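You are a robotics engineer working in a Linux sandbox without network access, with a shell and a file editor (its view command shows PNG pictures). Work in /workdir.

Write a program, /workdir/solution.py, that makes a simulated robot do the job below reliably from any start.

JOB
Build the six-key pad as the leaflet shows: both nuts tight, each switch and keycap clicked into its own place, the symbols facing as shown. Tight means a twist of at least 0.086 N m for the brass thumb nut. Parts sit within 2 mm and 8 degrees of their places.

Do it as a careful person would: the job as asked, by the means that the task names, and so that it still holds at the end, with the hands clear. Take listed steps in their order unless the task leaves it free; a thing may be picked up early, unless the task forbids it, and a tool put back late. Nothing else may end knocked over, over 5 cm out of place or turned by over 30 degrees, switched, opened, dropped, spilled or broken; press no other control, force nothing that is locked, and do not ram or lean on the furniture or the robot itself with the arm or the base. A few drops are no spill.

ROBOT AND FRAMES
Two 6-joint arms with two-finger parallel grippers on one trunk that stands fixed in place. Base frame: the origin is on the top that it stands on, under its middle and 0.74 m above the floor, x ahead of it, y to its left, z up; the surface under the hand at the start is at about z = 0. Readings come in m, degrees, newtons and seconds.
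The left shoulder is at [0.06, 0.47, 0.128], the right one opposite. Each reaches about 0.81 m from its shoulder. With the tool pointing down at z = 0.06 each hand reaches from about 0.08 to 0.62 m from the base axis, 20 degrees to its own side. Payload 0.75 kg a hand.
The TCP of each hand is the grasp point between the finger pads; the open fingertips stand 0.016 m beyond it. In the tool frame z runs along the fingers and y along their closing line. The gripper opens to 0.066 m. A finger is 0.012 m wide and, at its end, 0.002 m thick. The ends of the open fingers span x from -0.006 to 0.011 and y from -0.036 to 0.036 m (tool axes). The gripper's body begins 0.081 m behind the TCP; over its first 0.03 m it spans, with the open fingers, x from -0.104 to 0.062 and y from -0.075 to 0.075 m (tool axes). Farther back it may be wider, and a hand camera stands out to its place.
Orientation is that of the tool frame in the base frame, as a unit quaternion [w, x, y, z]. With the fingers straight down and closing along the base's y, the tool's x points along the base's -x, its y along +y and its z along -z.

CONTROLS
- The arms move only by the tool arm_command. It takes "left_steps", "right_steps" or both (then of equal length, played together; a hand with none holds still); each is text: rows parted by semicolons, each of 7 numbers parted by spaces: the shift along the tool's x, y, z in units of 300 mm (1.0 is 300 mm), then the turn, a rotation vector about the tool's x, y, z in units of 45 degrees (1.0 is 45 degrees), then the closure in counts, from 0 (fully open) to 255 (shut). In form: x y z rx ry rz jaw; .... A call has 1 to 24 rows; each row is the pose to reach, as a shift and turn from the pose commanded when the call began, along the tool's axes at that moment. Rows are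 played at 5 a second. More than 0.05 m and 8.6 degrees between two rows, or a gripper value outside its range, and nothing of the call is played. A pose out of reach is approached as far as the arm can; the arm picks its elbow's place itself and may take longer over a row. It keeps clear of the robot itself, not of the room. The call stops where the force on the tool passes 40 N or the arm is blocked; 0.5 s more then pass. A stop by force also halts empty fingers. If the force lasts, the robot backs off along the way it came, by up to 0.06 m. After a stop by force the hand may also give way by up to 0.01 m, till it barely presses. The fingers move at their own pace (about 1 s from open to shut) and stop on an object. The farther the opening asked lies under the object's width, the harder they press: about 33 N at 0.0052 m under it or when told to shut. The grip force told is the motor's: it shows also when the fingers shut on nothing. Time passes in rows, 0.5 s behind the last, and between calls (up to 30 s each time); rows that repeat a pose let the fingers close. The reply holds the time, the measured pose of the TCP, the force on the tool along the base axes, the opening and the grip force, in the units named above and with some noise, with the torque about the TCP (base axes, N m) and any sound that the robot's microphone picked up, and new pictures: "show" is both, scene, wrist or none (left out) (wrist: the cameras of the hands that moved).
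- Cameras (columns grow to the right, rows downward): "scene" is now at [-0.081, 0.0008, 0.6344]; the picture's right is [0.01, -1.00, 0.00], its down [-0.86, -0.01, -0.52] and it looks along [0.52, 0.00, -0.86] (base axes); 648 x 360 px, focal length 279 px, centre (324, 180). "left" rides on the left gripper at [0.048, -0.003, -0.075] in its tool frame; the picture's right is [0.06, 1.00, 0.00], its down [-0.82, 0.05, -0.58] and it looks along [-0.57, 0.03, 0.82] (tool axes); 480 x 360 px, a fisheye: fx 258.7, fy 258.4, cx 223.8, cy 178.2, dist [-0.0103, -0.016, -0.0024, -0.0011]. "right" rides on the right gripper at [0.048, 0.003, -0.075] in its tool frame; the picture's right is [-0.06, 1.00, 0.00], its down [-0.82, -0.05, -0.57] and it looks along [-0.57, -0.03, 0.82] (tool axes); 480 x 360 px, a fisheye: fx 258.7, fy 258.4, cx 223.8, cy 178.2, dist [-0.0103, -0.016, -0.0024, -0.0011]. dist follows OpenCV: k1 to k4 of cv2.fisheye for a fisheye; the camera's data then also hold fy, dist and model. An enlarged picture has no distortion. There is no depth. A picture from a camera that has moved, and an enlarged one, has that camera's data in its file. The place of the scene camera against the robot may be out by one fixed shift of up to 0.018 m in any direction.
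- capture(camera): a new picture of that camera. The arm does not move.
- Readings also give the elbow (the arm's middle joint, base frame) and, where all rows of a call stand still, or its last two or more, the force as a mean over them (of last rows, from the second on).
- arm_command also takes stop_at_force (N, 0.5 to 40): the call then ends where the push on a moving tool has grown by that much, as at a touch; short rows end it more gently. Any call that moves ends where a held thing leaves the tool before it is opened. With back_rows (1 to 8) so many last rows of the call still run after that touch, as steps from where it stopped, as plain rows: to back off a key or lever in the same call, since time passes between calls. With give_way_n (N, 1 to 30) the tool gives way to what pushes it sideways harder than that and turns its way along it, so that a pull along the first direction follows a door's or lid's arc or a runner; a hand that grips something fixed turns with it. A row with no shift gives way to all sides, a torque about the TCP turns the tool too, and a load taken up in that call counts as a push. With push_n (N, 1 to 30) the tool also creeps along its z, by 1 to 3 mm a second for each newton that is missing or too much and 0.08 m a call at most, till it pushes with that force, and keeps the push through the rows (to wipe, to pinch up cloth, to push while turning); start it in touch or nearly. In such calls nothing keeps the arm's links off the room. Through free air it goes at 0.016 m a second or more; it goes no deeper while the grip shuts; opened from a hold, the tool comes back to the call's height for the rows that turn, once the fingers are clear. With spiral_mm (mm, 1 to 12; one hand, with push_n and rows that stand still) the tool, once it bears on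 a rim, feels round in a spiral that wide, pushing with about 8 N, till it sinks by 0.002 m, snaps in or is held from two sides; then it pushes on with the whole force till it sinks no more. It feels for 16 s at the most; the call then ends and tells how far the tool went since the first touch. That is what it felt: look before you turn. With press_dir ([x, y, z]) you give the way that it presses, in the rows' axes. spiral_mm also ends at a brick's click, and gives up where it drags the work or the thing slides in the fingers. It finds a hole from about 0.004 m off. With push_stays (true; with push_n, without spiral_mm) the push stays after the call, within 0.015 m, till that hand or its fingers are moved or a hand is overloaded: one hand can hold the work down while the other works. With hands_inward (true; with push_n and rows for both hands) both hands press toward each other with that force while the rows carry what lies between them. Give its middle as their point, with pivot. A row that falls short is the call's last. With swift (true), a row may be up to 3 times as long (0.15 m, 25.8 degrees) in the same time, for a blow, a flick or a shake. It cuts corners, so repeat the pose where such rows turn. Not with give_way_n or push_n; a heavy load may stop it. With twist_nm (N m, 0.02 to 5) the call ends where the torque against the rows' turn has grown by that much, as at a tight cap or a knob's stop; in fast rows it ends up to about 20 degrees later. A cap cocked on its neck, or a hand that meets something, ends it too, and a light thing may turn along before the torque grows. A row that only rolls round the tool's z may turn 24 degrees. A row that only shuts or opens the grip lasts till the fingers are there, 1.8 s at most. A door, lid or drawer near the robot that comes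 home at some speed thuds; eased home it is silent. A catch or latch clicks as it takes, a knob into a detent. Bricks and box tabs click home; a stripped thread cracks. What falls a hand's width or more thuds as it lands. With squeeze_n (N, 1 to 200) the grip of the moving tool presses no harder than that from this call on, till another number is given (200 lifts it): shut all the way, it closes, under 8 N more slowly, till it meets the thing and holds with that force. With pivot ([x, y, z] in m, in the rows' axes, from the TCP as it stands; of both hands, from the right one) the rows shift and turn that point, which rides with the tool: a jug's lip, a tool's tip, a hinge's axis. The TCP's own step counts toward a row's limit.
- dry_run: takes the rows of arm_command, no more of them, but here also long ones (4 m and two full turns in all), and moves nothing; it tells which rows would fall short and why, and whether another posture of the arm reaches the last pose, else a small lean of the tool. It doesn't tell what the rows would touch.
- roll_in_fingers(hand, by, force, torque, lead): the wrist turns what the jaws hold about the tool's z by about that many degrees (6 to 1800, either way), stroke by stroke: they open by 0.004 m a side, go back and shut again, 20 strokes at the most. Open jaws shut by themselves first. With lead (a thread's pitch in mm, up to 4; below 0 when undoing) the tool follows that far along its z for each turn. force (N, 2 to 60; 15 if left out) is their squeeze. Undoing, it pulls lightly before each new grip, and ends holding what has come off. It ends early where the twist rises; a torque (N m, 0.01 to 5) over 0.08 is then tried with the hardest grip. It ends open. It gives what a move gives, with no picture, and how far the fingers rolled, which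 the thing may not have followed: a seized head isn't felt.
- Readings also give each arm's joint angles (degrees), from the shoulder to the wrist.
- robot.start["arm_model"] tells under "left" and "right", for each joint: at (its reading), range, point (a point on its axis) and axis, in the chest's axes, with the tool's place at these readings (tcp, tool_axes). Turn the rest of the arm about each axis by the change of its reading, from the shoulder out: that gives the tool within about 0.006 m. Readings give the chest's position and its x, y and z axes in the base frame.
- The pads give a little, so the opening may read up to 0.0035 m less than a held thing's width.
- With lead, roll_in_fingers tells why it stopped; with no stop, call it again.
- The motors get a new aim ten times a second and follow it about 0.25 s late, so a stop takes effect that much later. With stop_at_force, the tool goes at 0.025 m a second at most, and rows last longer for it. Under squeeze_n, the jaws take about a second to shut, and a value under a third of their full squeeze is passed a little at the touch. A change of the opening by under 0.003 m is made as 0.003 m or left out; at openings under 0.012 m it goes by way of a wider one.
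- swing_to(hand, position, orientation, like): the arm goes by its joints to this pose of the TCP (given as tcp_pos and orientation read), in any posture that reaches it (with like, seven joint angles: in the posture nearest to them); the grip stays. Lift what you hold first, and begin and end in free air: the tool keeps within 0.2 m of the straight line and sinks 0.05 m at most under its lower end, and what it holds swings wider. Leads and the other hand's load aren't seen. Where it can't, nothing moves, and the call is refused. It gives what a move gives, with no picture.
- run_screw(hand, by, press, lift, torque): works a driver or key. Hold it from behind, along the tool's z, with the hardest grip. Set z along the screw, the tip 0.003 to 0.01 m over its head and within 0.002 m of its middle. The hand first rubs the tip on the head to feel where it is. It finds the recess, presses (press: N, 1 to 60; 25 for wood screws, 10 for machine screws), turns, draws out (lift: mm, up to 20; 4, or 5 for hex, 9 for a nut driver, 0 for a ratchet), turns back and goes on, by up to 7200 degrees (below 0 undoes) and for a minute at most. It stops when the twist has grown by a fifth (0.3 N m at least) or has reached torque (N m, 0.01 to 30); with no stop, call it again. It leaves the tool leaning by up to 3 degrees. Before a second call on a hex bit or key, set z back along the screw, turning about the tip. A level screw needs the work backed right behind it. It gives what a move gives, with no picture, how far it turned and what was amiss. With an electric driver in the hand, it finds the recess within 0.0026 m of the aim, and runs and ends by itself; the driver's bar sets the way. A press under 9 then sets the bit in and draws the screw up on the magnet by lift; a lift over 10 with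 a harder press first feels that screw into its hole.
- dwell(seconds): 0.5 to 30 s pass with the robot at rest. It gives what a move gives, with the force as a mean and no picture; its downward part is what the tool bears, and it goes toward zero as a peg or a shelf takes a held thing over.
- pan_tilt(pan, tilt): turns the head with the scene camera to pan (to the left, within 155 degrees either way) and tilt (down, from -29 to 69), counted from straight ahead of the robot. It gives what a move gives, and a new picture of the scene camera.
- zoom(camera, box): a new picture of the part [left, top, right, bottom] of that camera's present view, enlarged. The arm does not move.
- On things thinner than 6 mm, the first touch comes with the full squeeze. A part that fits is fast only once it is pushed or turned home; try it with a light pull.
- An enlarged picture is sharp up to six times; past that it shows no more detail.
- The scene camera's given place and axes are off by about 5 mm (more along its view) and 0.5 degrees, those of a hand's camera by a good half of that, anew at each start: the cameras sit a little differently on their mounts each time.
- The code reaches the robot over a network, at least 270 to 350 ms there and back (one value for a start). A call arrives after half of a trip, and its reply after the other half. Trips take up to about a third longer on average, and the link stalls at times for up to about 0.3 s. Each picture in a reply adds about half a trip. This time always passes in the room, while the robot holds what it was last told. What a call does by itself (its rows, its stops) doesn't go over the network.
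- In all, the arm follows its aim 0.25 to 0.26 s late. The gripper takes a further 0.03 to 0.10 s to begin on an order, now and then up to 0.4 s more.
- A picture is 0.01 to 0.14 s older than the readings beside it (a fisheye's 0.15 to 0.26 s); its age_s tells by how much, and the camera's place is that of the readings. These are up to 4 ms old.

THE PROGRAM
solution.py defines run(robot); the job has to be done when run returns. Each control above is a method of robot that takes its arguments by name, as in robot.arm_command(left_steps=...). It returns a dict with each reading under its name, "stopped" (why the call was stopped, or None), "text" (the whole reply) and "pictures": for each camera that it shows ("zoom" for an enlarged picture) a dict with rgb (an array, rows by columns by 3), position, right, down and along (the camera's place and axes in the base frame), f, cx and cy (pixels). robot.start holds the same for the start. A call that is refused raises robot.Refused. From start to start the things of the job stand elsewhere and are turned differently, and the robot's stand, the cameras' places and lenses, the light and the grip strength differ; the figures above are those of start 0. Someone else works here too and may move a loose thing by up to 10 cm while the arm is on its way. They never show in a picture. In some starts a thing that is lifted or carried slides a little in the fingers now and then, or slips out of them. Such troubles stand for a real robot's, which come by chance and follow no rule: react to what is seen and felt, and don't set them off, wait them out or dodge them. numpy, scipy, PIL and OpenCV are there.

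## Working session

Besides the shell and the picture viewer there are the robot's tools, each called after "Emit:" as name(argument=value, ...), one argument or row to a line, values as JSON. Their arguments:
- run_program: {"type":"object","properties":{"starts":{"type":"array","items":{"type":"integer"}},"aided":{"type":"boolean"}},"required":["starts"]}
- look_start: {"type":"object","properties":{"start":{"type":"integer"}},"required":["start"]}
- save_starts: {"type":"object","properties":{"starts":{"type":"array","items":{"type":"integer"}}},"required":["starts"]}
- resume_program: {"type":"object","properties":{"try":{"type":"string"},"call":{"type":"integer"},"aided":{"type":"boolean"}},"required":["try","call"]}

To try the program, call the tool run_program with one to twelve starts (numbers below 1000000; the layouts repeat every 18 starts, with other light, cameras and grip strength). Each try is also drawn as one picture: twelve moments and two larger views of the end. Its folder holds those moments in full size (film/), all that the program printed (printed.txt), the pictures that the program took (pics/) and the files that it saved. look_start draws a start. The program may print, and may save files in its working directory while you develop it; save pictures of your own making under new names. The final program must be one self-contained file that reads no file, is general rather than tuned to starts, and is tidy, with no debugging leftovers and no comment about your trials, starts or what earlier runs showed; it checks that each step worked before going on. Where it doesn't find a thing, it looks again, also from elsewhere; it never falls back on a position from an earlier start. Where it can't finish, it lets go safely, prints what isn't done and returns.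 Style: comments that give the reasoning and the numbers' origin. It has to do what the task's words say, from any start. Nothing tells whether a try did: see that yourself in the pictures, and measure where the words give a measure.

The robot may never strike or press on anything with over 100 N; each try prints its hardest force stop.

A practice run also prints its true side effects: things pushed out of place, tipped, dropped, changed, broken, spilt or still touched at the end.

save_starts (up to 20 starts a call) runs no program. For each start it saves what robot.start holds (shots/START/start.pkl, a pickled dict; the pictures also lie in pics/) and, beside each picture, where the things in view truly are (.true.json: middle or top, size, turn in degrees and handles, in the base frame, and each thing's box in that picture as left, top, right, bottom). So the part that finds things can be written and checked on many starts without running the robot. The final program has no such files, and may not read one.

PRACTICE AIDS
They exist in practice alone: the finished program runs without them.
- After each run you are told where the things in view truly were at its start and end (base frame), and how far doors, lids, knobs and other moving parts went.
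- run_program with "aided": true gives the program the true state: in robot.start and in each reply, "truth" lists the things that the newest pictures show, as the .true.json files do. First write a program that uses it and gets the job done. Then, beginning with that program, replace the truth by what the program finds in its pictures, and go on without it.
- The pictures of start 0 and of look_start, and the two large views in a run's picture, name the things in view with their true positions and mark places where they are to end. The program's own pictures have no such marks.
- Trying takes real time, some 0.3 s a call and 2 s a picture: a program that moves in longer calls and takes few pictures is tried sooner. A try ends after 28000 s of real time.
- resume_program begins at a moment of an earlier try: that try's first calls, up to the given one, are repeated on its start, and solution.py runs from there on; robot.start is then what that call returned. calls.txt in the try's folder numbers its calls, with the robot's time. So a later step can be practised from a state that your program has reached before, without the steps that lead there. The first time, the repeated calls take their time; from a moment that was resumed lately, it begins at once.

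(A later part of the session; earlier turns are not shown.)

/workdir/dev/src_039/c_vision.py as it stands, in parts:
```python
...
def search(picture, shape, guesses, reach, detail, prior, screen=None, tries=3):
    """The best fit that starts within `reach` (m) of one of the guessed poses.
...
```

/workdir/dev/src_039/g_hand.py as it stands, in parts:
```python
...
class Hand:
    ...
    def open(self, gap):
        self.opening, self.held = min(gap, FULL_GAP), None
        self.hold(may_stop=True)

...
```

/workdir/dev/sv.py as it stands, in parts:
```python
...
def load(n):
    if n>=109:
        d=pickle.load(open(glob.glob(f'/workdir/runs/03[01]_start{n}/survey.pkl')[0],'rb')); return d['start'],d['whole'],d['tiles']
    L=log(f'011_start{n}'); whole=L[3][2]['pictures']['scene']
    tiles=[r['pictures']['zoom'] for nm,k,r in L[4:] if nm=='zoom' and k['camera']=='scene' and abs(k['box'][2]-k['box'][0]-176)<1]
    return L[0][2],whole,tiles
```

```bash
cd /workdir; cat > dev/f2.py <<'EOF'
import pickle,numpy as np,sys
np.set_printoptions(precision=2,suppress=True,linewidth=190,floatmode='fixed',sign=' ')
s,side=sys.argv[1],sys.argv[2]
L=pickle.load(open(f'/workdir/runs/040_start{s}/log.pkl','rb'))
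R=[r for r in L if r['side']==side]
for r in R[int(sys.argv[3]):int(sys.argv[4])]:
    g=r['path'][-1]
    print('%-6s'%r['tag'],'miss',g-r['q'],'ord-g',r['orders'][-1]-g,'moved',(r['q']-r['q0']).clip(-9,9), r['q'].round(0).astype(int) if r['tag']=='travel' else '')
EOF
python dev/f2.py 117 left 1 31; for s in 100 107 111 106 113 117 101 114; do python - <<EOF
import re,numpy as np
o={}
for l in open('runs/040_start$s/trace.txt'):
    m=re.search(r'miss (\w+) (\d) \[(.*?)\]',l)
    if m: o.setdefault((m.group(1),int(m.group(2))),[]).append([float(x) for x in m.group(3).split()][:3])
print($s,*['%s %s z%.1f'%(sd,[round(float(np.median(np.linalg.norm(o[sd,i],axis=1))),1) for i in range(4)],np.mean([np.array(o[sd,i])[:,2] for i in range(4)])) for sd in('left','right')])
EOF
done
```

```text
travel miss [-0.07 -0.02 -0.27  0.19  0.39 -0.07] ord-g [ 0.10 -0.13 -0.07 -0.04 -0.20 -0.18] moved [ 9.00  9.00  6.59 -0.21 -9.00 -9.00] [ 55  -8 122   0  65 -42]
down   miss [-0.11  0.24 -0.15 -0.03  0.22  0.13] ord-g [-0.07 -0.13 -0.07  0.18 -0.20 -0.13] moved [ 0.03  1.33  1.98  0.22 -3.53 -0.20] 
fine0  miss [-0.07  0.08  0.02 -0.07 -0.06 -0.07] ord-g [-0.10 -0.13 -0.15 -0.06 -0.20  0.18] moved [-0.03  0.36  0.05  0.04 -0.14  0.20] 
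fine1  miss [-0.05  0.05 -0.05 -0.06  0.08 -0.07] ord-g [-0.07 -0.23 -0.33 -0.13 -0.11 -0.13] moved [-0.02  0.03  0.07 -0.01 -0.14  0.00] 
fine2  miss [-0.05 -0.02  0.02 -0.06  0.04 -0.07] ord-g [-0.05 -0.34 -0.56 -0.11  0.16 -0.13] moved [-0.00  0.07 -0.07 -0.00  0.04 -0.00] 
fine3  miss [-0.03 -0.01  0.02 -0.05  0.03 -0.07] ord-g [-0.05 -0.62 -0.33 -0.10  0.08 -0.13] moved [-0.02 -0.01 -0.00 -0.01  0.01  0.00] 
travel miss [ 0.16 -0.05  0.15 -0.02 -0.04  0.32] ord-g [ 0.10 -0.36 -0.82 -0.04  0.20  0.18] moved [ 6.22  9.00 -9.00  0.00  9.00  9.00] [ 61  28  72   0  80 -10]
down   miss [ 0.06 -0.04  0.16 -0.02  0.06  0.22] ord-g [ 0.10 -0.36 -0.08 -0.04 -0.20  0.18] moved [ 0.09  0.77  2.20 -0.00 -3.08  0.10] 
fine0  miss [ 0.08 -0.07  0.32 -0.01 -0.21  0.22] ord-g [ 0.06 -0.62 -0.08 -0.04 -0.20  0.18] moved [-0.01  0.13  0.07 -0.01 -0.06  0.00] 
fine1  miss [ 0.08 -0.05  0.23 -0.02  0.09  0.22] ord-g [ 0.08 -1.52 -0.08 -0.03 -0.20  0.18] moved [ 0.00 -0.02  0.08  0.00 -0.30 -0.00] 
fine2  miss [ 0.08 -0.05  0.22 -0.02 -0.02  0.22] ord-g [ 0.08 -1.36 -0.08 -0.03  0.18  0.18] moved [-0.00  0.00  0.01 -0.00  0.11  0.00] 
fine3  miss [ 0.07  0.00  0.14 -0.02  0.02  0.22] ord-g [ 0.08 -1.38 -0.08 -0.03 -0.03  0.18] moved [ 0.00 -0.05  0.08  0.00 -0.04 -0.00] 
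travel miss [ 0.17 -0.49  0.53  0.02 -0.18  0.16] ord-g [ 0.10 -1.58 -0.08 -0.01 -0.20  0.18] moved [ 0.04 -7.23  8.21 -0.02 -0.67  9.00] [ 61  22  83   0  76   6]
down   miss [ 0.10 -0.21  0.30  0.09 -0.07 -0.04] ord-g [ 0.10 -0.32 -0.08  0.04 -0.20  0.18] moved [ 0.07  0.70  2.27 -0.07 -3.13  0.20] 
fine0  miss [ 0.07 -0.02 -0.04  0.12  0.07 -0.14] ord-g [ 0.10 -1.55 -0.08  0.16 -0.20 -0.07] moved [ 0.03 -0.07  0.55 -0.03 -0.47  0.10] 
fine1  miss [ 0.05 -0.01 -0.02 -0.19 -0.02  0.36] ord-g [ 0.07 -1.09 -0.58  0.18  0.15 -0.18] moved [ 0.02 -0.01 -0.02  0.31  0.09 -0.50] 
fine2  miss [ 0.06 -0.02  0.09  0.01 -0.21 -0.14] ord-g [ 0.05 -1.01 -0.52 -0.18 -0.04  0.18] moved [-0.01  0.01 -0.11 -0.20  0.19  0.50] 
fine3  miss [ 0.06  0.01  0.06  0.11 -0.04 -0.14] ord-g [ 0.06 -1.05 -0.12  0.02 -0.20 -0.18] moved [-0.00 -0.03  0.03 -0.10 -0.17  0.00] 
travel miss [ 0.00 -0.33  0.21  0.01 -0.13 -0.02] ord-g [ 0.10 -1.00 -0.07  0.18 -0.20 -0.18] moved [ 9.00 -9.00  9.00  0.10 -5.81 -1.50] [ 72  -4 118   0  66   5]
down   miss [-0.00 -0.01  0.08  0.11  0.01 -0.12] ord-g [ 0.00 -0.16 -0.07  0.02 -0.20 -0.03] moved [ 0.01  1.20  2.18 -0.10 -3.71  0.10] 
fine0  miss [-0.03  0.14 -0.03  0.09  0.11 -0.12] ord-g [-0.00 -0.16 -0.07  0.18 -0.20 -0.18] moved [ 0.03  0.03  0.32  0.02 -0.50 -0.00] 
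fine1  miss [-0.03 -0.08  0.00  0.09 -0.01 -0.12] ord-g [-0.03 -0.16 -0.50  0.16  0.20 -0.18] moved [-0.00  0.23 -0.03 -0.00  0.12  0.00] 
fine2  miss [ 0.01 -0.02 -0.02  0.01  0.10 -0.12] ord-g [-0.03 -0.95 -0.40  0.16 -0.02 -0.18] moved [-0.04 -0.06  0.02  0.08 -0.11  0.00] 
fine3  miss [ 0.00 -0.01 -0.00  0.01  0.10 -0.12] ord-g [ 0.01 -0.68 -0.46  0.02  0.20 -0.18] moved [ 0.00 -0.01 -0.01  0.00 -0.00 -0.00] 
travel miss [-0.22 -0.27  0.02  0.09 -0.23 -0.30] ord-g [-0.10 -1.03 -0.77 -0.03  0.20 -0.18] moved [-7.91 -0.21 -3.72 -0.11  4.49 -9.00] [ 64  -3 116   0  67 -23]
down   miss [ 0.10 -0.08 -0.02  0.00  0.09  0.20] ord-g [-0.10 -0.17 -0.07  0.17 -0.20 -0.18] moved [-0.32  1.31  2.07  0.09 -3.86 -0.50] 
fine0  miss [ 0.06 -0.01 -0.04 -0.02  0.14  0.20] ord-g [ 0.10 -0.17 -0.07  0.00 -0.20  0.18] moved [ 0.04  0.12  0.24  0.02 -0.45 -0.00] 
fine1  miss [ 0.10 -0.02 -0.06  0.00 -0.16  0.10] ord-g [ 0.06 -0.67 -0.55 -0.03  0.20  0.18] moved [-0.04  0.01  0.01 -0.02  0.31  0.10] 
fine2  miss [-0.02 -0.01 -0.03 -0.01  0.35 -0.10] ord-g [ 0.10 -0.69 -0.60  0.01 -0.20  0.17] moved [ 0.12 -0.01 -0.03  0.01 -0.51  0.20] 
fine3  miss [-0.04 -0.00 -0.02  0.08  0.25 -0.20] ord-g [-0.02 -0.64 -0.51 -0.01  0.20 -0.18] moved [ 0.02 -0.01 -0.01 -0.09  0.10  0.10] 
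100 left [1.3, 0.9, 0.7, 0.7] z-0.1 right [1.3, 0.7, 0.6, 0.5] z-0.1
107 left [1.2, 0.7, 0.7, 0.5] z-0.3 right [1.1, 1.0, 0.8, 0.9] z-0.2
111 left [1.0, 0.8, 0.6, 0.6] z-0.2 right [1.0, 0.7, 0.7, 0.6] z-0.2
106 left [1.0, 0.6, 0.7, 0.5] z-0.0 right [1.0, 0.9, 0.5, 0.5] z0.0
113 left [1.1, 0.7, 0.5, 0.3] z0.1 right [1.0, 0.7, 0.7, 0.6] z-0.1
117 left [1.1, 0.7, 0.7, 0.6] z-0.1 right [1.0, 0.9, 1.0, 0.6] z0.1
101 left [0.9, 0.7, 0.6, 0.6] z-0.2 right [1.6, 0.9, 0.7, 0.7] z-0.0
114 left [0.9, 0.7, 0.5, 0.4] z-0.1 right [1.0, 0.8, 0.7, 0.5] z0.0
```

```bash
cd /workdir; grep -v " cal " runs/039_start117/trace.txt | cut -c1-200 | sed 's/  */ /g' | sed -n 83,101p; sed -n 200,246p runs/039_start117/calls.txt | awk '{printf "%s:%s:%s ",$1,$2,$4}'; echo; for p in "100 right" "107 left" "111 left" "106 right" "113 right" "114 right" "102 right"; do set -- $p; echo "== $p"; python - <<EOF
import re,numpy as np
side=None
o=[]
for l in open('runs/039_start$1/trace.txt'):
    m=re.search(r'travel (left|right) \[.*?\] \[(.*?)\]',l)
    if m:
        side=m.group(1); q=[int(float(x)) for x in m.group(2).replace('-',' -').split()]
        if side=='$2' and (q[2]>138 or abs(q[5])>170 or q[2]<30): o.append('Q%s'%q)
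    m=re.search(r'settle \[(.*?)\]',l)
    if m and side=='$2': o.append('%.1f'%np.linalg.norm([float(x) for x in m.group(1).split()][:3]))
    if ' * ' in l and side=='$2' and 'heard' not in l and 'stopped' in l: o.append('STOP')
    if 'REFUSED' in l and side=='$2': o.append('REF')
print(' '.join(o))
EOF
done
```

```text
[ 191 305.4] ===== left thumb nut cpu 53
[ 202 305.4] grasp left seat 0.0 open 30 [-2.94 1.7 4. ] dry 11
[ 203 318.9] travel right [ 300. -451.01 190. ] [ 3. -22. 116. 1. 89. -0.]
[ 204 322.3] travel left [174.53 363.89 33.97] [ 43. -27. 151. 2. 56. 11.]
[ 206 323.7] loose ov26 0.84/214 [-0.4 0.17 -0.74 0.29 -0.2 0.41] at [176.86 362.12 -0.77] tilt 0 colour [79. 55. 24.] med [91. 93. 92.] misfit 0.4 
[ 218 323.7] grasp left seat 0.0 open 30 [-2.94 1.7 4. ] dry 12
[ 221 334.1] loose ov27 0.85/274 [ 0.01 -0.04 -0.11 -0.43 -0.17 -0.09] at [176.87 362.08 -0.89] tilt 0 colour [84. 60. 25.] med [99. 99. 98.] misfit 0.3 
[ 237 354.4] settle [-1.08 -0.86 -1.08 0.18 0.03 -0.05]
[ 238 355.7] closed F[1.5, -0.1, 2.5] Tz0.02 gap16.6
[ 241 358.7] held ov28 0.91/239 [-0.89 0.55 -1.22 0.04 -0.22 0.07] gap 16.6 
[ 241 358.7] roll range (-165, 165, np.float64(1.776136769598537))
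[ 243 367.6] travel left [279.65 150.77 48.23] [ 55. 12. 106. 2. 62. 165.]
[ 245 368.9] held ov29 0.96/219 [-0. 0. -0.07 0.17 0.3 0.22] gap 15.9 
[ 246 368.9] pad ov30 1.00/385 [ 0.38 0.68 0.55 -0.02 0.04 -0.21]
[ 246 368.9] both [ 1.81 -0.51 17.53 -0.07 -0.72 -0.28] aside 1.91 h 17.60 F[0.3, 0.7, 2.1] Tz0.00 gap15.9
[ 249 373.8] held ov31 0.96/219 [-0.01 0. -0. -0. 0.04 -0.02] gap 15.9 
[ 250 373.8] pad ov32 1.00/421 [-0. 0.15 0.33 -0.01 0.03 0.03]
[ 250 373.8] both [ 1.6 -0.47 9.1 -0.46 -0.11 -0.29] aside 1.70 h 9.15 F[-0.4, 0.8, 0.5] Tz0.06 gap15.9
[ 269 398.9] settle [ 1.04 0.24 -1.42 -0.19 0.04 -0.06]
200:312.8:dry_run 201:313.3:dry_run 202:313.8:dry_run 203:318.9:arm_command 204:322.3:arm_command 205:323.7:dwell 206:324.0:zoom 207:326.1:dry_run 208:326.6:dry_run 209:327.1:dry_run 210:327.6:dry_run 211:328.0:dry_run 212:328.5:dry_run 213:329.1:dry_run 214:329.6:dry_run 215:330.0:dry_run 216:330.4:dry_run 217:330.9:dry_run 218:331.3:dry_run 219:332.7:arm_command 220:334.1:dwell 221:334.4:zoom 222:336.3:arm_command 223:337.6:dwell 224:338.7:arm_command 225:340.0:dwell 226:341.0:arm_command 227:342.3:dwell 228:343.4:arm_command 229:344.7:dwell 230:345.8:arm_command 231:347.1:dwell 232:348.1:arm_command 233:349.5:dwell 234:350.6:arm_command 235:351.9:dwell 236:353.0:arm_command 237:354.4:dwell 238:355.7:arm_command 239:357.3:arm_command 240:358.7:dwell 241:359.1:zoom 242:364.7:arm_command 243:367.6:arm_command 244:368.9:dwell 245:369.2:zoom 246:370.1:zoom 
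== 100 right
Q[61, 56, 17, 14, 105, 51] 0.7 0.5 0.9 1.8 2.5 2.1 2.8 2.3 3.2 1.9 2.5 2.6 1.1 3.7
== 107 left
0.9 0.7 0.4 1.6 4.9 0.4 3.2 1.6 4.3 2.5 2.8
== 111 left
1.5 0.5 0.8 0.5 0.1 1.2 1.4 0.8 0.4 0.2 1.0 0.9 1.7 STOP 0.7 STOP 3.4 3.2 3.0 2.8 3.0 2.2 2.6 1.7 STOP Q[34, -22, 140, -1, 48, -2] Q[6, -36, 149, -1, 53, -2] Q[56, -56, 157, 0, 65, -3] Q[69, -61, 158, 0, 69, -3] Q[95, -22, 139, -1, 48, -2]
== 106 right
Q[69, 59, 20, -9, 118, 105] 0.4 0.9 0.5 0.9 0.4 0.4 0.4 0.9 0.2 1.0 1.0 1.0 0.8 1.1 1.0 STOP 0.7 STOP 0.7 0.5 0.5 0.5 0.7 0.9 0.3 0.7 0.8 0.9 0.6 0.6 0.4 0.6 1.1 0.5 0.5 0.8 1.1 0.7 0.5 0.3 0.9 0.5 0.5 0.8 0.5 0.8 0.8 0.2 0.8 0.3 0.9 5.0 6.1 6.4 6.8 6.5 1.7 0.8 4.2 6.1 0.5 0.1 0.4 0.8 0.3
== 113 right
0.5 0.7 0.5 Q[58, -24, 156, -43, 38, -172] Q[60, -17, 152, -41, 51, -170] Q[39, -26, 154, -21, 38, 153] 1.1 0.3 0.4 0.7 0.3 0.6 0.8 0.5 0.6 0.5 0.9 0.4 0.2 0.6 1.3 STOP 0.8 STOP 0.5 0.6 0.6 0.6 0.5 0.6 0.8 0.5 STOP 0.4 STOP 3.6 2.9 REF 2.7 2.7 3.1 2.6 3.0
== 114 right
0.6 1.3 0.8 1.3 1.2 1.6 0.6 2.8 1.2 2.7 0.7 2.7
== 102 right
1.0 0.2 0.5 0.6 0.5 0.9 0.3 0.4 1.0 0.5 STOP 0.5 STOP 1.0 0.3 0.8 0.5 0.7 0.9 0.3 0.8 0.8 0.8 0.7 0.7 0.4 0.7 0.7 0.5 0.3 0.3 0.6 1.0 1.3 0.7 1.1 0.8 0.4 STOP 1.2 STOP 0.9 0.1 1.8 2.2 1.8 2.4 2.9 2.5 0.2 2.6 2.2 2.8 1.4 2.5 0.6 STOP STOP 0.4 Q[66, -18, 142, 2, 41, 0] Q[32, -21, 140, 2, 46, 1] Q[3, -34, 150, 3, 50, 0] Q[53, -56, 159, 2, 62, -1] Q[60, -61, 159, 2, 68, -2] REF Q[93, -22, 139, 1, 47, 1] Q[67, -18, 142, 2, 41, 1]
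```

```bash
cd /workdir; show(){ grep -v " cal \|pad ov\|held ov\|LOW" runs/039_start$1/trace.txt | cut -c1-260 | sed 's/  */ /g; s/stops so far: [0-9]*, the hardest at [0-9]* N//' | awk -v a=$2 -v b=$3 '{n=$0; sub(/^\[ */,"",n); split(n,x," "); if (x[1]>=a && x[1]<=b) print}'; }; for p in "107 left" "100 right" "106 right" "102 right" "114 right" "111 left" "113 right"; do set -- $p; python - <<EOF
import re,numpy as np
side=None;prev=0
for l in open('runs/039_start$1/trace.txt'):
    m=re.search(r'travel (left|right)',l)
    if m: side=m.group(1)
    m=re.search(r'\[ *(\d+).*settle \[(.*?)\]',l)
    if m and side=='$2':
        e=np.linalg.norm([float(x) for x in m.group(2).split()][:3])
        if e>1.75: print('$p',prev,m.group(1),round(e,1)); break
        prev=m.group(1)
EOF
done
```

```text
107 left 666 682 4.9
100 right 171 1259 1.8
106 right 1441 1476 5.0
102 right 1166 1459 1.8
114 right 1137 1151 2.8
111 left 409 630 3.4
113 right 596 629 3.6
```

```bash
cd /workdir; cat > dev/seg.sh <<'EOF'
#!/bin/bash
# seg.sh run start from to [exclude]
grep -v " cal ${5:+\\|$5}" /workdir/runs/$(printf %03d $((10#$1)))_start$2/trace.txt | sed 's/stops so far: [0-9]*, the hardest at [0-9]* N//; s/  */ /g' | cut -c1-${W:-190} | awk -v a=$3 -v b=$4 '{n=$0; sub(/^\[ */,"",n); split(n,x," "); if (x[1]+0>=a && x[1]+0<=b) print}'
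EOF
chmod +x dev/seg.sh; X="pad ov\|held ov\|LOW\|loose ov"; dev/seg.sh 39 107 640 690 "$X"; echo; dev/seg.sh 39 106 1436 1500 "$X"; echo;  dev/seg.sh 39 114 1125 1160 "$X"; echo; dev/seg.sh 39 113 596 635 "$X"
```

```text
[ 641 1021.7] seated red switch ov101 0.95/300 [-0.1 -0.09 -1.34 0.36 0.3 0.02] aside 0.14 h -1.29 
[ 641 1021.7] ===== yellow switch cpu 91
[ 641 1021.7] grasp left roll 3.0 open 27 [ 1.79 -0. -0.28] 
[ 642 1028.8] travel right [ 300. -451.2 190. ] [ 3. -21. 115. 3. 85. 3.]
[ 644 1037.2] travel left [438.23 234.15 30.1 ] [ 29. 54. 46. 6. 116. -169.]
[ 646 1038.6] grasp left roll 2.5 open 27 [ 1.8 -0. -0.27] 
[ 666 1063.8] settle [ 0.71 0.55 -1.38 -0.09 0.31 -0.01]
[ 667 1065.2] closed F[1.2, 0.8, 0.0] Tz0.01 gap14.5
[ 670 1068.2] spot [180. 20. 7.53] 32.0
[ 673 1081.5] travel left [178.83 19.37 27.6 ] [61. 29. 91. 36. 64. 74.]
[ 682 1092.4] settle [ 0.6 -4.14 -2.63 0.57 -0.01 0.3 ]
[ 684 1095.5] ===== yellow switch cpu 95
[ 684 1095.5] grasp right seat 1.1 open 27 [0. 0. 2.5] 
[ 685 1101.2] travel left [300. 451.2 190. ] [ 5. -22. 116. -1. 85. 6.]
[ 687 1107.7] travel right [167.91 8.21 35.09] [ 87. 23. 100. -35. 45. 82.]
[ 689 1109.0] grasp right seat 1.1 open 27 [0. 0. 2.5] 

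[1441 2413.1] settle [ 0.52 0.62 0.32 -0.08 0.07 0.04]
[1442 2414.6] closed F[-4.1, -6.0, -1.3] Tz0.03 gap16.0
[1446 2423.1] travel right [298.73 -42.37 52.37] [ 60. 26. 85. 3. 61. -34.]
[1450 2424.5] whole [-0.7 0.28 0. 0. 0. -0.17]
[1451 2424.5] both [-1.28 -0.24 13.66 -0.45 -0.07 0.17] aside 1.32 h 13.71 F[0.6, 0.5, 2.2] Tz0.01 gap16.0
[1456 2436.7] whole [ 0.85 -0.65 0. 0. 0. -0.08]
[1457 2436.7] both [-2.93 2.42 11.42 0.11 0.51 -0.14] aside 3.82 h 11.48 F[1.5, 2.2, 1.3] Tz-0.05 gap16.0
[1476 2470.1] settle [-2.78 -2.31 -3.42 0.29 -0.56 -0.1 ]
[1478 2474.2] press (3, 6, 6) F[-1.3, -4.1, 11.4] Tz0.03 gap16.2 [2.6 1.91 4.82]
[1482 2475.6] whole [ 0.2 -0.27 0. 0. 0. -0.32]
[1483 2475.6] both [-3.36 2.66 8.29 -1.51 22.14 0.83] aside 4.68 h 10.28 F[-1.7, -3.2, 12.2] Tz-0.03 gap16.2
[1488 2487.1] whole [ 0.64 -0.17 0. 0. 0. -0.25]
[1489 2487.1] both [-2.38 1.57 11.75 -0.05 0.79 -0.17] aside 2.88 h 11.83 F[-2.0, -2.9, 3.4] Tz-0.01 gap16.2

[1126 1794.0] seated white keycap ov203 0.91/411 [-0.69 0.18 -0.38 0.75 0.57 0.12] aside 0.72 h -0.26 
[1126 1794.0] ===== teal keycap cpu 171
[1126 1794.0] grasp right move 0.0 open 30 [-0. 0. 3.5] 
[1127 1805.9] travel left [300. 451.01 190. ] [ 5. -21. 116. -0. 86. 4.]
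[1128 1810.0] travel right [ 257.85 -142.81 33.52] [ 58. 14. 107. 1. 59. 4.]
[1130 1811.3] grasp right move 0.0 open 30 [-0. 0. 3.5] 
[1137 1821.1] settle [ 0.17 -0.06 0.55 0.02 0.02 -0.34]
[1138 1822.8] closed F[-0.7, -1.2, 0.2] Tz0.01 gap16.1
[1141 1825.7] spot [150. -40. 0.] 0.0
[1142 1830.7] travel right [149.93 -39.85 22.8 ] [ 78. 24. 94. 1. 61. -14.]
[1151 1841.4] settle [ 0.76 2.2 -1.52 0.03 -0.14 -0.39]
[1153 1844.1] ===== teal keycap cpu 174
[1153 1844.1] grasp left seat 0.1 open 30 [0. 0. 3.] 
[1154 1849.2] travel right [ 300. -451.39 190. ] [ 4. -21. 115. 1. 86. 3.]
[1156 1855.5] travel left [147.8 -40.76 33. ] [ 80. 38. 68. 0. 75. -11.]
[1158 1856.9] grasp left seat 0.1 open 30 [0. 0. 3.] 

[ 596 1042.5] settle [ 0.32 0.12 -0.29 -0.11 -0.02 0.01]
[ 597 1043.8] closed F[0.0, -0.6, -0.2] Tz-0.01 gap16.4
[ 598 1045.3] press (6, 12, 12) F[0.6, 0.8, 14.8] Tz-0.05 gap16.4 [-0.24 0. -0.18]
[ 599 1048.3] * arm_command ['stopped in row 8 (right hand): the torque grew by the amount asked']
[ 599 1048.3] stroke 45 2 0.12 True spin -152 F[-0.1, 0.3, 0.7] Tz-0.15 gap16.0
[ 605 1053.6] seated right thumb nut ov92 0.80/234 [ 0.06 -0.22 -0.31 -0.94 0.02 0.47] aside 0.28 h -0.23 
[ 605 1053.6] ===== red switch cpu 110
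[ 605 1053.6] grasp right move 5.0 open 23 [1.37 0. 2.06] 
[ 607 1061.1] travel right [ 59.03 -62.76 30.41] [ 74. 26. 97. 34. 73. -123.]
[ 609 1062.4] grasp right move 5.2 open 23 [1.36 0. 2.06] 
[ 615 1071.8] * arm_command ["right hand out of reach, approached as far as the arm can: row 1 (row 1: the arm would meet the robot's body; short by 0.003 m and 0.0 degrees)"]
[ 617 1074.4] * arm_command ["right hand out of reach, approached as far as the arm can: row 1 (row 1: the arm would meet the robot's body; short by 0.008 m and 2.0 degrees)"]
[ 619 1076.8] * arm_command ["right hand out of reach, approached as far as the arm can: row 1 (row 1: the arm would meet the robot's body; short by 0.007 m and 1.0 degrees)"]
[ 621 1079.3] * arm_command ["right hand out of reach, approached as far as the arm can: row 1 (row 1: the arm would meet the robot's body; short by 0.005 m and 1.0 degrees)"]
[ 623 1081.8] * arm_command ["right hand out of reach, approached as far as the arm can: row 1 (row 1: the arm would meet the robot's body; short by 0.004 m and 1.0 degrees)"]
[ 625 1084.2] * arm_command ["right hand out of reach, approached as far as the arm can: row 1 (row 1: the arm would meet the robot's body; short by 0.004 m and 1.0 degrees)"]
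[ 627 1086.7] * arm_command ["right hand out of reach, approached as far as the arm can: row 1 (row 1: the arm would meet the robot's body; short by 0.004 m and 1.0 degrees)"]
[ 629 1089.3] * arm_command ["right hand out of reach, approached as far as the arm can: row 1 (row 1: the arm would meet the robot's body; short by 0.003 m and 1.0 degrees)"]
[ 629 1089.3] settle [ 0.54 0.8 -3.48 -0.13 0.27 -0.13]
[ 629 1089.3] PRINT The red switch: the fingers do not get round it.
[ 629 1089.3] free hands
[ 631 1091.7] * arm_command ["right hand out of reach, approached as far as the arm can: row 1 (row 1: the arm would meet the robot's body; short by 0.005 m and 1.0 degrees)"]
[ 635 1104.1] travel right [ 300. -451.2 190. ] [ 5. -22. 116. 0. 84. 8.]
```

```bash
cd /workdir; X="pad ov\|held ov\|LOW\|whole"; W=150 dev/seg.sh 39 102 1430 1500 "$X"; echo ...;  W=150 dev/seg.sh 39 102 1580 1612 "$X"; echo; W=150 dev/seg.sh 39 111 545 640 "$X"
```

```text
[1434 2175.3] seated purple switch ov232 0.96/308 [-0.06 -0.21 -0.95 0.04 0.48 -0.02] aside 0.22 h -0.90 
[1434 2175.3] ===== white keycap cpu 188
[1434 2175.3] grasp right seat 0.2 open 30 [0. 0. 3.] 
[1436 2183.4] travel left [300. 451.49 190. ] [ 5. -21. 115. -1. 87. 5.]
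[1437 2188.0] travel right [366.77 -85.89 33.02] [51. 32. 78. 1. 70. 15.]
[1439 2189.3] loose ov233 0.89/354 [ 0.13 -0.37 2.03 -0.27 0.19 -0.31] at [367.17 -86.08 2.04] tilt 0 colour [149. 141. 135.] med [131. 142. 148.] mis
[1439 2189.3] grasp right seat 0.2 open 30 [0. 0. 3.] 
[1442 2192.7] loose ov234 0.85/466 [-0.14 0.27 -0.13 0.15 0.19 0.14] at [366.9 -85.96 1.91] tilt 0 colour [120. 115. 111.] med [128. 140. 146.] misfit
[1459 2214.2] settle [-0.23 -1.82 0.19 0.04 0.01 -0.14]
[1460 2215.8] closed F[3.9, 4.2, 2.8] Tz-0.01 gap16.2
[1465 2226.9] travel right [223.41 8.82 51.33] [ 71. 33. 74. 2. 73. -114.]
[1470 2228.2] both [ 2.61 3.46 13.49 0.1 -0.21 0.61] aside 4.40 h 13.52 F[0.7, 1.1, 1.2] Tz0.03 gap16.2
[1476 2238.4] both [-0.75 1.72 7.03 0.73 0.11 0.42] aside 1.93 h 7.10 F[-2.4, -5.8, 0.2] Tz0.00 gap16.2
[1495 2268.2] settle [ 0.08 1.6 1.45 -0.23 0.05 -0.19]
[1497 2271.0] press (3, 6, 6) F[1.6, 6.7, 14.8] Tz0.01 gap16.2 [ 0.8 -0.72 -0.28]
...
[1580 2393.8] * arm_command ['heard: snap']
[1580 2393.8] press (24, 26, 26) F[1.6, 5.7, 18.9] Tz-0.02 gap16.2 [ 0.15 0.01 -0.99]
[1580 2393.8] click True F[1.6, 5.7, 18.9] Tz-0.02 gap16.2
[1588 2399.0] seated teal keycap ov260 0.90/384 [ 0.56 0.21 -0.87 0.75 -0.31 0.43] aside 0.65 h -0.77 
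[1588 2399.0] ===== grey keycap cpu 233
[1588 2399.0] grasp right seat 0.8 open 30 [0. 0. 3.] 
[1590 2416.0] travel right [425.76 -67.31 33.01] [ 47. 44. 57. 1. 79. -67.]
[1592 2417.4] loose ov261 0.83/356 [-0.51 -0.92 1.75 0.19 -0.08 0.1 ] at [426.8 -67.34 1.76] tilt 0 colour [82. 82. 84.] med [127. 139. 146.] misfit 0
[1592 2417.4] grasp right seat 0.9 open 30 [0. 0. 3.] 
[1595 2421.2] loose ov262 0.79/465 [-0.38 -0.11 0.29 -0.32 0.61 -0.04] at [427.06 -67.64 2.05] tilt 1 colour [81. 82. 82.] med [ 88. 97. 103.] misfit 
[1612 2442.8] settle [ 1.73 1.72 1.64 -0.44 0.12 -0.01]
[1612 2442.8] PRINT The grey keycap: the fingers do not get round it.
[1612 2442.8] free hands

[ 547 897.0] seated right thumb nut ov76 0.81/266 [-0.28 0.06 0.93 0.29 -0.31 0.12] aside 0.30 h 0.98 
[ 557 910.4] settle [-0.4 -0.89 0.32 0.02 0.04 -0.15]
[ 558 911.6] closed F[0.4, 0.0, 0.2] Tz-0.04 gap16.8
[ 559 913.1] press (6, 12, 12) F[2.2, 2.0, 14.3] Tz-0.02 gap16.8 [ 0.05 -0.02 -0.12]
[ 563 932.2] stroke 330 5 0.06 False spin 164 F[2.3, 2.3, 11.1] Tz0.08 gap15.6
[ 570 941.2] seated right thumb nut ov78 0.83/264 [-0.34 0.14 0.47 0.49 -0.39 0.1 ] aside 0.38 h 0.55 
[ 574 947.6] settle [ 0.39 -0.44 0.43 -0.03 0.23 -0.02]
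[ 575 948.9] closed F[-0.8, -1.0, 0.7] Tz-0.02 gap16.4
[ 576 950.3] press (6, 12, 12) F[2.2, 2.2, 16.2] Tz-0.03 gap15.6 [ 0.73 0.44 -0.39]
[ 580 968.0] * arm_command ['stopped in row 4 (right hand): the torque grew by the amount asked']
[ 580 968.0] stroke 330 5 0.06 True spin 97 F[0.9, 0.6, -0.9] Tz-0.13 gap15.6
[ 588 977.2] seated right thumb nut ov80 0.84/263 [-0.32 0.03 -0.07 0.15 -0.24 0.32] aside 0.36 h -0.04 
[ 594 986.0] settle [-0.1 -0.43 1.05 0.09 -0.02 0.08]
[ 595 987.2] closed F[1.6, 3.8, 0.6] Tz0.01 gap16.4
[ 596 988.7] press (6, 12, 12) F[-2.6, -1.7, 12.0] Tz0.07 gap16.4 [-0.11 0.01 -0.09]
[ 597 990.9] * arm_command ['stopped in row 4 (right hand): the torque grew by the amount asked']
[ 597 990.9] stroke 45 2 0.12 True spin -161 F[0.1, 0.8, 0.7] Tz-0.05 gap16.4
[ 603 996.5] seated right thumb nut ov82 0.76/243 [-0.25 0.14 -0.11 0.91 -0.16 -0.31] aside 0.32 h -0.02 
[ 603 996.5] ===== red switch cpu 88
[ 603 996.5] grasp left roll 0.4 open 27 [ 1.86 0. -0.13] 
[ 607 1012.8] travel right [ 300. -451.01 190. ] [ 5. -21. 116. -1. 86. 5.]
[ 608 1017.5] travel left [111.1 74.8 31.44] [76. 38. 75. 12. 97. 21.]
[ 610 1018.8] loose ov83 0.89/280 [ 0.83 0.39 -0.02 -0.14 -0.79 -0.36] at [101.63 87.2 7. ] tilt 100 colour [111. 26. 24.] med [168. 175. 176.] misfit
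[ 610 1018.8] grasp left roll 0.5 open 27 [ 1.85 0. -0.16] 
[ 613 1022.9] loose ov84 0.83/374 [-0.22 -0.07 0.14 -0.04 -0.1 0.01] at [101.68 87.02 7.19] tilt 100 colour [102. 26. 24.] med [154. 152. 153.] misfit
[ 630 1044.0] settle [-2.71 0.06 -2.05 0.14 -0.26 -0.16]
[ 630 1044.0] PRINT The red switch: the fingers do not get round it.
[ 630 1044.0] free hands
[ 633 1051.6] travel left [300. 451.39 190. ] [ 5. -22. 115. -1. 86. 3.]
```

```bash
cd /workdir; X="pad ov\|LOW\|whole"; W=170 dev/seg.sh 39 109 985 1100 "$X"
```

```text
[ 985 1581.6] closed F[0.0, -1.0, -0.1] Tz0.03 gap14.6
[ 988 1584.6] held ov157 0.71/364 [-0.07 -0.09 -0.98 0.13 0.05 -0.4 ] gap 14.6 
[ 988 1584.6] spot [100. 140. 7.53] 32.0
[ 989 1591.8] travel left [102.09 140.1 27.22] [104. 13. 120. -41. 66. 126.]
[ 991 1593.1] held ov158 0.69/360 [-0.08 0.04 0.04 0.05 0.03 0.07] gap 14.6 
[ 995 1599.2] settle [-0.31 -1.61 0.57 0.07 0.21 -0.18]
[ 997 1601.9] ===== brown switch cpu 133
[ 997 1601.9] grasp left seat 1.5 open 27 [0. 0. 2.5] 
[ 998 1607.2] travel left [117.82 138.39 35.09] [ 62. 17. 111. 28. 74. 47.]
[1000 1608.6] loose ov159 0.86/415 [ 0. 0.27 -1.14 -0.3 -0.7 0.54] at [ 99.99 138.65 6.56] tilt 31 colour [67. 47. 36.] med [159. 172. 184.] misfit 0.7 
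[1000 1608.6] grasp left seat 1.5 open 27 [0. 0. 2.5] 
[1003 1612.4] loose ov160 0.84/509 [ 0.06 -0.04 -0.17 -0.07 0.14 -0.14] at [ 99.96 138.61 6.38] tilt 31 colour [55. 45. 36.] med [134. 145. 158.] misfit 1.3 
[1020 1634.0] settle [-0.6 -1.51 -1.39 0.23 0.01 0.02]
[1021 1636.2] closed F[1.8, -1.7, 4.4] Tz-0.10 gap13.0
[1024 1639.1] held ov161 0.81/398 [-1.63 0.06 -1.21 1.9 -0.82 -0.08] gap 13.0 
[1026 1646.2] travel left [316.14 -2.43 46.18] [ 62. 39. 62. -2. 78. 147.]
[1028 1647.5] held ov162 0.73/393 [ 0.08 -0.04 -0.11 -0.13 -0.24 -0. ] gap 13.0 
[1029 1647.5] both [-0.7 1.18 14.44 0.15 0.15 0.07] aside 1.38 h 14.46 F[0.4, -1.4, 2.3] Tz0.01 gap13.0
[1030 1651.1] * arm_command ['stopped in row 1 (left hand): the held thing left the tool']
[1030 1651.1] PRINT The brown switch: stopped in row 1 (left hand): the held thing left the tool; the commanded pose is now the measured one.
[1030 1651.1] free hands
[1035 1662.7] travel left [300. 451.3 190. ] [ 5. -21. 116. -1. 88. 4.]
[1042 1662.7] survey missing [] base [316.54 5.01 0. -0. -0. -93.56]
[1042 1662.7] ===== brown switch cpu 139
[1042 1662.7] grasp right seat 1.2 open 27 [0. 0. 2.5] 
[1043 1674.1] travel right [313.6 -5.09 68.79] [ 62. 40. 57. -2. 84. -26.]
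[1045 1675.5] loose ov164 0.78/356 [ 0.5 -3.84 -8.15 -22.55 0.02 -1.92] at [317.6 -4.63 28.16] tilt 23 colour [87. 56. 43.] med [63. 68. 75.] misfit 1.2 
[1045 1675.5] grasp None 
[1045 1675.5] PRINT The brown switch: neither hand can get at it.
[1045 1675.5] free hands
[1046 1687.5] travel right [ 300. -451.1 190. ] [ 5. -21. 116. -1. 87. 4.]
[1053 1687.5] survey missing [] base [316.55 5.02 0. -0. -0. -93.55]
[1053 1687.5] look over
[1054 1697.9] travel left [291.93 54.13 51.36] [61. 20. 96. -1. 52. -1.]
[1059 1699.2] seated left thumb nut ov167 0.80/234 [ 0.48 -0.13 0.37 -0.04 0.38 0.07] aside 0.50 h 0.41 
[1061 1699.2] seated right thumb nut ov169 0.92/131 [ 0.2 -0.11 0.29 -0.06 0.26 -0.11] aside 0.24 h 0.32 
[1063 1699.2] seated red switch ov171 0.76/386 [ 0.34 0.5 -0.41 0.38 -0.46 -0.22] aside 0.63 h -0.34 
[1065 1699.2] seated yellow switch ov173 0.76/368 [ 0.51 0.43 -0.35 0.27 -0.71 -0.1 ] aside 0.68 h -0.26 
[1067 1699.2] seated blue switch ov175 0.65/339 [ 0.59 0.39 -0.32 -0.02 -0.64 -0.11] aside 0.72 h -0.27 
[1067 1699.2] ===== brown switch cpu 157
[1067 1699.2] grasp None 
[1068 1719.6] travel left [300. 451.3 190. ] [ 5. -21. 116. -2. 88. 4.]
[1069 1723.8] travel right [283.08 -73.4 69.9 ] [ 61. 15. 100. -2. 52. -2.]
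[1071 1725.1] loose ov176 0.76/289 [ 1.2 -0.38 -0.38 -0.76 -0.23 0.06] at [318.19 -3.73 27.98] tilt 23 colour [154. 104. 99.] med [67. 75. 71.] misfit 4.0 
[1071 1725.1] grasp None 
[1071 1725.1] PRINT The brown switch: neither hand can get at it.
[1071 1725.1] free hands
[1072 1733.3] travel right [ 300. -451.1 190. ] [ 5. -21. 116. -1. 87. 4.]
[1079 1733.3] survey missing ['brown switch'] base [316.55 5.02 0. -0. -0. -93.56]
[1079 1733.3] ===== brown switch cpu 168
[1079 1733.3] hunt brown switch
[1086 1733.3] survey missing ['brown switch'] base [316.55 5.02 0. -0. -0. -93.55]
[1087 1755.2] travel right [289.15 -59.51 54.69] [61. 18. 98. -2. 51. -2.]
[1091 1763.6] travel right [ 300. -451.1 190. ] [ 5. -21. 116. -1. 87. 4.]
[1092 1767.3] travel left [159.9 198.07 78.2 ] [ 70. -15. 134. -1. 48. -2.]
[1094 1768.6] grasp None 
[1095 1776.3] travel left [300. 451.3 190. ] [ 5. -21. 116. -2. 88. 4.]
[1096 1781.1] * arm_command ["right hand out of reach, approached as far as the arm can: row 19 (row 19: the arm would meet the robot's body; short by 0.005 m and 2.0 deg
[1096 1781.1] REFUSED arm_command row 1 steps farther than a row can; nothing moved
[1096 1781.1] PRINT The brown switch: row 1 steps farther than a row can; nothing moved.
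[1096 1781.1] free hands
[1098 1787.5] travel right [ 300. -451.1 190. ] [ 5. -21. 116. -1. 87. 4.]
```

```bash
cd /workdir; X="pad ov\|LOW\|whole\|travel\|free hands\|survey"; W=150 dev/seg.sh 39 111 700 1000 "$X" | head -60
```

```text
[ 709 1150.8] settle [-1.68 -0.32 -2.45 0.19 -0.34 -0.15]
[ 709 1150.8] PRINT The red switch: the fingers do not get round it.
[ 722 1158.3] ===== red switch cpu 108
[ 722 1158.3] grasp left roll 0.4 open 27 [ 1.86 0. -0.12] 
[ 725 1176.0] loose ov93 0.88/281 [ 0.71 0.26 0.14 -0.16 -1.3 -0.23] at [101.59 87. 7.14] tilt 100 colour [111. 26. 24.] med [170. 177. 178.] misfit 0
[ 725 1176.0] grasp left roll 0.5 open 27 [ 1.85 0. -0.16] 
[ 728 1180.2] loose ov94 0.88/329 [ 0.22 0.18 -0.16 -0.08 0.07 -0.08] at [101.61 87.27 6.94] tilt 100 colour [103. 27. 25.] med [161. 159. 160.] misfi
[ 745 1201.4] settle [-1.69 -0.24 -2.18 0.09 -0.33 -0.15]
[ 745 1201.4] PRINT The red switch: the fingers do not get round it.
[ 758 1209.0] look over
[ 762 1222.0] seated left thumb nut ov96 0.82/113 [ 0.11 -0.24 0.07 -0.02 -0.16 -0.17] aside 0.28 h 0.09 
[ 764 1222.0] seated right thumb nut ov98 0.88/199 [ 0.2 -0.17 0.14 -0.04 -0.22 -0.29] aside 0.30 h 0.16 
[ 764 1222.0] ===== red switch cpu 115
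[ 764 1222.0] grasp left roll 0.6 open 27 [ 1.85 0. -0.17] 
[ 768 1235.4] loose ov99 0.93/244 [ 0.22 -0.05 -0.37 0.01 0.61 -0.11] at [101.46 87.16 6.72] tilt 100 colour [110. 26. 24.] med [156. 162. 164.] misfi
[ 768 1235.4] grasp left roll 0.5 open 27 [ 1.85 0. -0.15] 
[ 771 1239.4] loose ov100 0.87/369 [-0.43 0.03 0.09 0.02 -0.59 -0.09] at [101.59 87.05 7.14] tilt 99 colour [102. 26. 24.] med [164. 162. 163.] misfit
[ 788 1260.6] settle [-1.22 -0.92 -2.55 0.05 -0.27 0. ]
[ 788 1260.6] PRINT The red switch: the fingers do not get round it.
[ 801 1268.1] ===== red switch cpu 120
[ 801 1268.1] grasp left roll 0.6 open 27 [ 1.84 0. -0.17] 
[ 804 1281.9] loose ov101 0.90/251 [ 0.22 0. -0.1 -0.05 0.54 -0.2 ] at [101.6 86.99 6.87] tilt 100 colour [111. 26. 25.] med [167. 174. 175.] misfit 0
[ 804 1281.9] grasp left roll 0.5 open 27 [ 1.85 0. -0.16] 
[ 807 1285.6] loose ov102 0.78/376 [-0.21 0.19 -0. 0.03 -0.34 -0.07] at [101.77 87.09 7.08] tilt 99 colour [102. 26. 25.] med [162. 158. 159.] misfit 
[ 824 1306.7] settle [-1.34 -0.42 -1.67 0.17 -0.19 0.07]
[ 825 1308.1] closed F[-0.3, 1.3, -0.4] Tz0.00 gap14.4
[ 828 1311.1] held ov103 0.68/321 [ 1.03 0.01 -2.41 -0.06 -1.66 0.25] gap 14.4 
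[ 828 1311.1] spot [140. 80. 7.53] 32.0
[ 831 1320.7] held ov104 0.74/352 [ 0.09 0.01 -0.13 0.02 1.27 -0.04] gap 14.4 
[ 835 1326.9] settle [-1.96 -1.31 1.01 -0.09 -0.16 -0.22]
[ 837 1329.6] ===== red switch cpu 124
[ 837 1329.6] grasp left seat 0.8 open 27 [0. 0. 2.5] 
[ 840 1336.9] loose ov105 0.90/417 [-0.69 -0.45 -1.28 -0.24 -0.45 0.3 ] at [139.9 78. 6.8] tilt 32 colour [96. 49. 47.] med [170. 176. 177.] misfit 1.
[ 840 1336.9] grasp left seat 0.8 open 27 [0. 0. 2.5] 
[ 843 1341.0] loose ov106 0.94/481 [-0.21 -0.03 -0.2 0.24 -0.08 -0.05] at [139.64 78.11 6.74] tilt 31 colour [103. 45. 44.] med [162. 163. 165.] misfi
[ 859 1361.3] settle [-0.78 -0.5 -1.4 0.12 -0.25 -0.1 ]
[ 860 1362.9] closed F[-0.2, -0.9, 2.0] Tz0.06 gap12.9
[ 863 1365.9] held ov107 0.91/401 [-1.33 0.1 -1.73 1.26 -0.53 -0.02] gap 12.9 
[ 866 1372.9] held ov108 0.90/400 [ 0.01 -0.02 0.03 -0.03 -0.11 -0.01] gap 12.9 
[ 867 1372.9] both [ 0.25 0.54 16.01 0.19 -0.11 0.06] aside 0.61 h 16.04 F[1.1, -1.0, 2.6] Tz0.01 gap12.9
[ 870 1377.1] held ov110 0.87/398 [ 0.02 -0.01 -0.06 -0.03 -0.07 0. ] gap 12.9 
[ 871 1377.1] both [ 1.1 0.69 7.97 0.02 -0.09 0.07] aside 1.31 h 7.98 F[0.7, -1.3, 2.2] Tz0.01 gap12.9
[ 874 1381.9] * arm_command ['stopped in row 1 (left hand): the held thing left the tool']
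[ 874 1381.9] PRINT The red switch: stopped in row 1 (left hand): the held thing left the tool; the commanded pose is now the measured one.
[ 888 1390.5] look over
[ 892 1406.4] seated left thumb nut ov113 0.82/111 [ 0.23 -0.18 -0.2 -0.06 -0.28 -0.1 ] aside 0.31 h -0.17 
[ 894 1406.4] seated right thumb nut ov115 0.91/204 [ 0.17 -0.19 -0.09 -0.31 -0.06 -0.31] aside 0.29 h -0.06 
[ 894 1406.4] ===== red switch cpu 136
[ 894 1406.4] hunt red switch
[ 928 1473.1] * arm_command ["left hand out of reach, approached as far as the arm can: row 4 (row 4: the arm would meet the robot's body; short by 0.
[ 938 1496.9] grasp None 
[ 941 1508.0] PRINT The red switch: it is not where it was last seen.
[ 954 1516.9] PRINT Giving up: the red switch cannot be fitted.
[ 954 1516.9] PRINT Not fitted: red switch, yellow switch, blue switch, brown switch, green switch, purple switch, white keycap, teal keycap, grey key
```

```bash
cd /workdir; W=170 dev/seg.sh 39 111 874 960 "travel"; python - <<'EOF'
import pickle
for s in (109,111,100):
    for t in pickle.load(open(f'/workdir/runs/039_start{s}/truth_end.pkl','rb')):
        if t['name'] in {109:('brown key switch','keypad base'),111:('red key switch','keypad base'),100:('pink keycap','keypad base')}[s]: print(s,t['name'],t['centre'],t['yaw'],t['tilt'])
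EOF
```

```text
[ 874 1381.9] * arm_command ['stopped in row 1 (left hand): the held thing left the tool']
[ 874 1381.9] PRINT The red switch: stopped in row 1 (left hand): the held thing left the tool; the commanded pose is now the measured one.
[ 874 1381.9] free hands
[ 888 1390.5] survey missing ['red switch'] base [257.56 -42.21 0. 0. 0. -86.89]
[ 888 1390.5] look over
[ 891 1406.4] pad ov112 0.86/291 [ 0.82 -0.45 0.14 0.02 -0.01 0.05]
[ 892 1406.4] seated left thumb nut ov113 0.82/111 [ 0.23 -0.18 -0.2 -0.06 -0.28 -0.1 ] aside 0.31 h -0.17 
[ 893 1406.4] pad ov114 0.99/244 [-0.37 -0.15 -0.31 0.03 -0.02 -0.08]
[ 894 1406.4] seated right thumb nut ov115 0.91/204 [ 0.17 -0.19 -0.09 -0.31 -0.06 -0.31] aside 0.29 h -0.06 
[ 894 1406.4] ===== red switch cpu 136
[ 894 1406.4] hunt red switch
[ 905 1413.2] survey missing ['red switch'] base [257.56 -42.21 0. 0. 0. -86.89]
[ 908 1428.7] pad ov116 0.98/382 [-0.66 0.01 0.35 0.06 0.04 -0.14]
[ 909 1428.7] LOW ov117 NONE
[ 928 1473.1] * arm_command ["left hand out of reach, approached as far as the arm can: row 4 (row 4: the arm would meet the robot's body; short by 0.016 m and 7.0 degree
[ 938 1496.9] grasp None 
[ 941 1508.0] LOW ov118 NONE
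[ 941 1508.0] PRINT The red switch: it is not where it was last seen.
[ 941 1508.0] free hands
[ 954 1516.9] survey missing [] base [257.57 -42.21 0. 0. 0. -86.88]
[ 954 1516.9] PRINT Giving up: the red switch cannot be fitted.
[ 954 1516.9] free hands
[ 954 1516.9] PRINT Not fitted: red switch, yellow switch, blue switch, brown switch, green switch, purple switch, white keycap, teal keycap, grey keycap, orange keycap, 
109 keypad base [0.311, 0.005, 0.016] -93.0 0
109 brown key switch [0.311, -0.004, 0.03] -95.0 23
111 keypad base [0.256, -0.042, 0.016] -87.0 0
111 red key switch [0.254, 0.005, 0.03] 93.0 21
100 keypad base [0.306, 0.097, 0.016] -89.0 0
```

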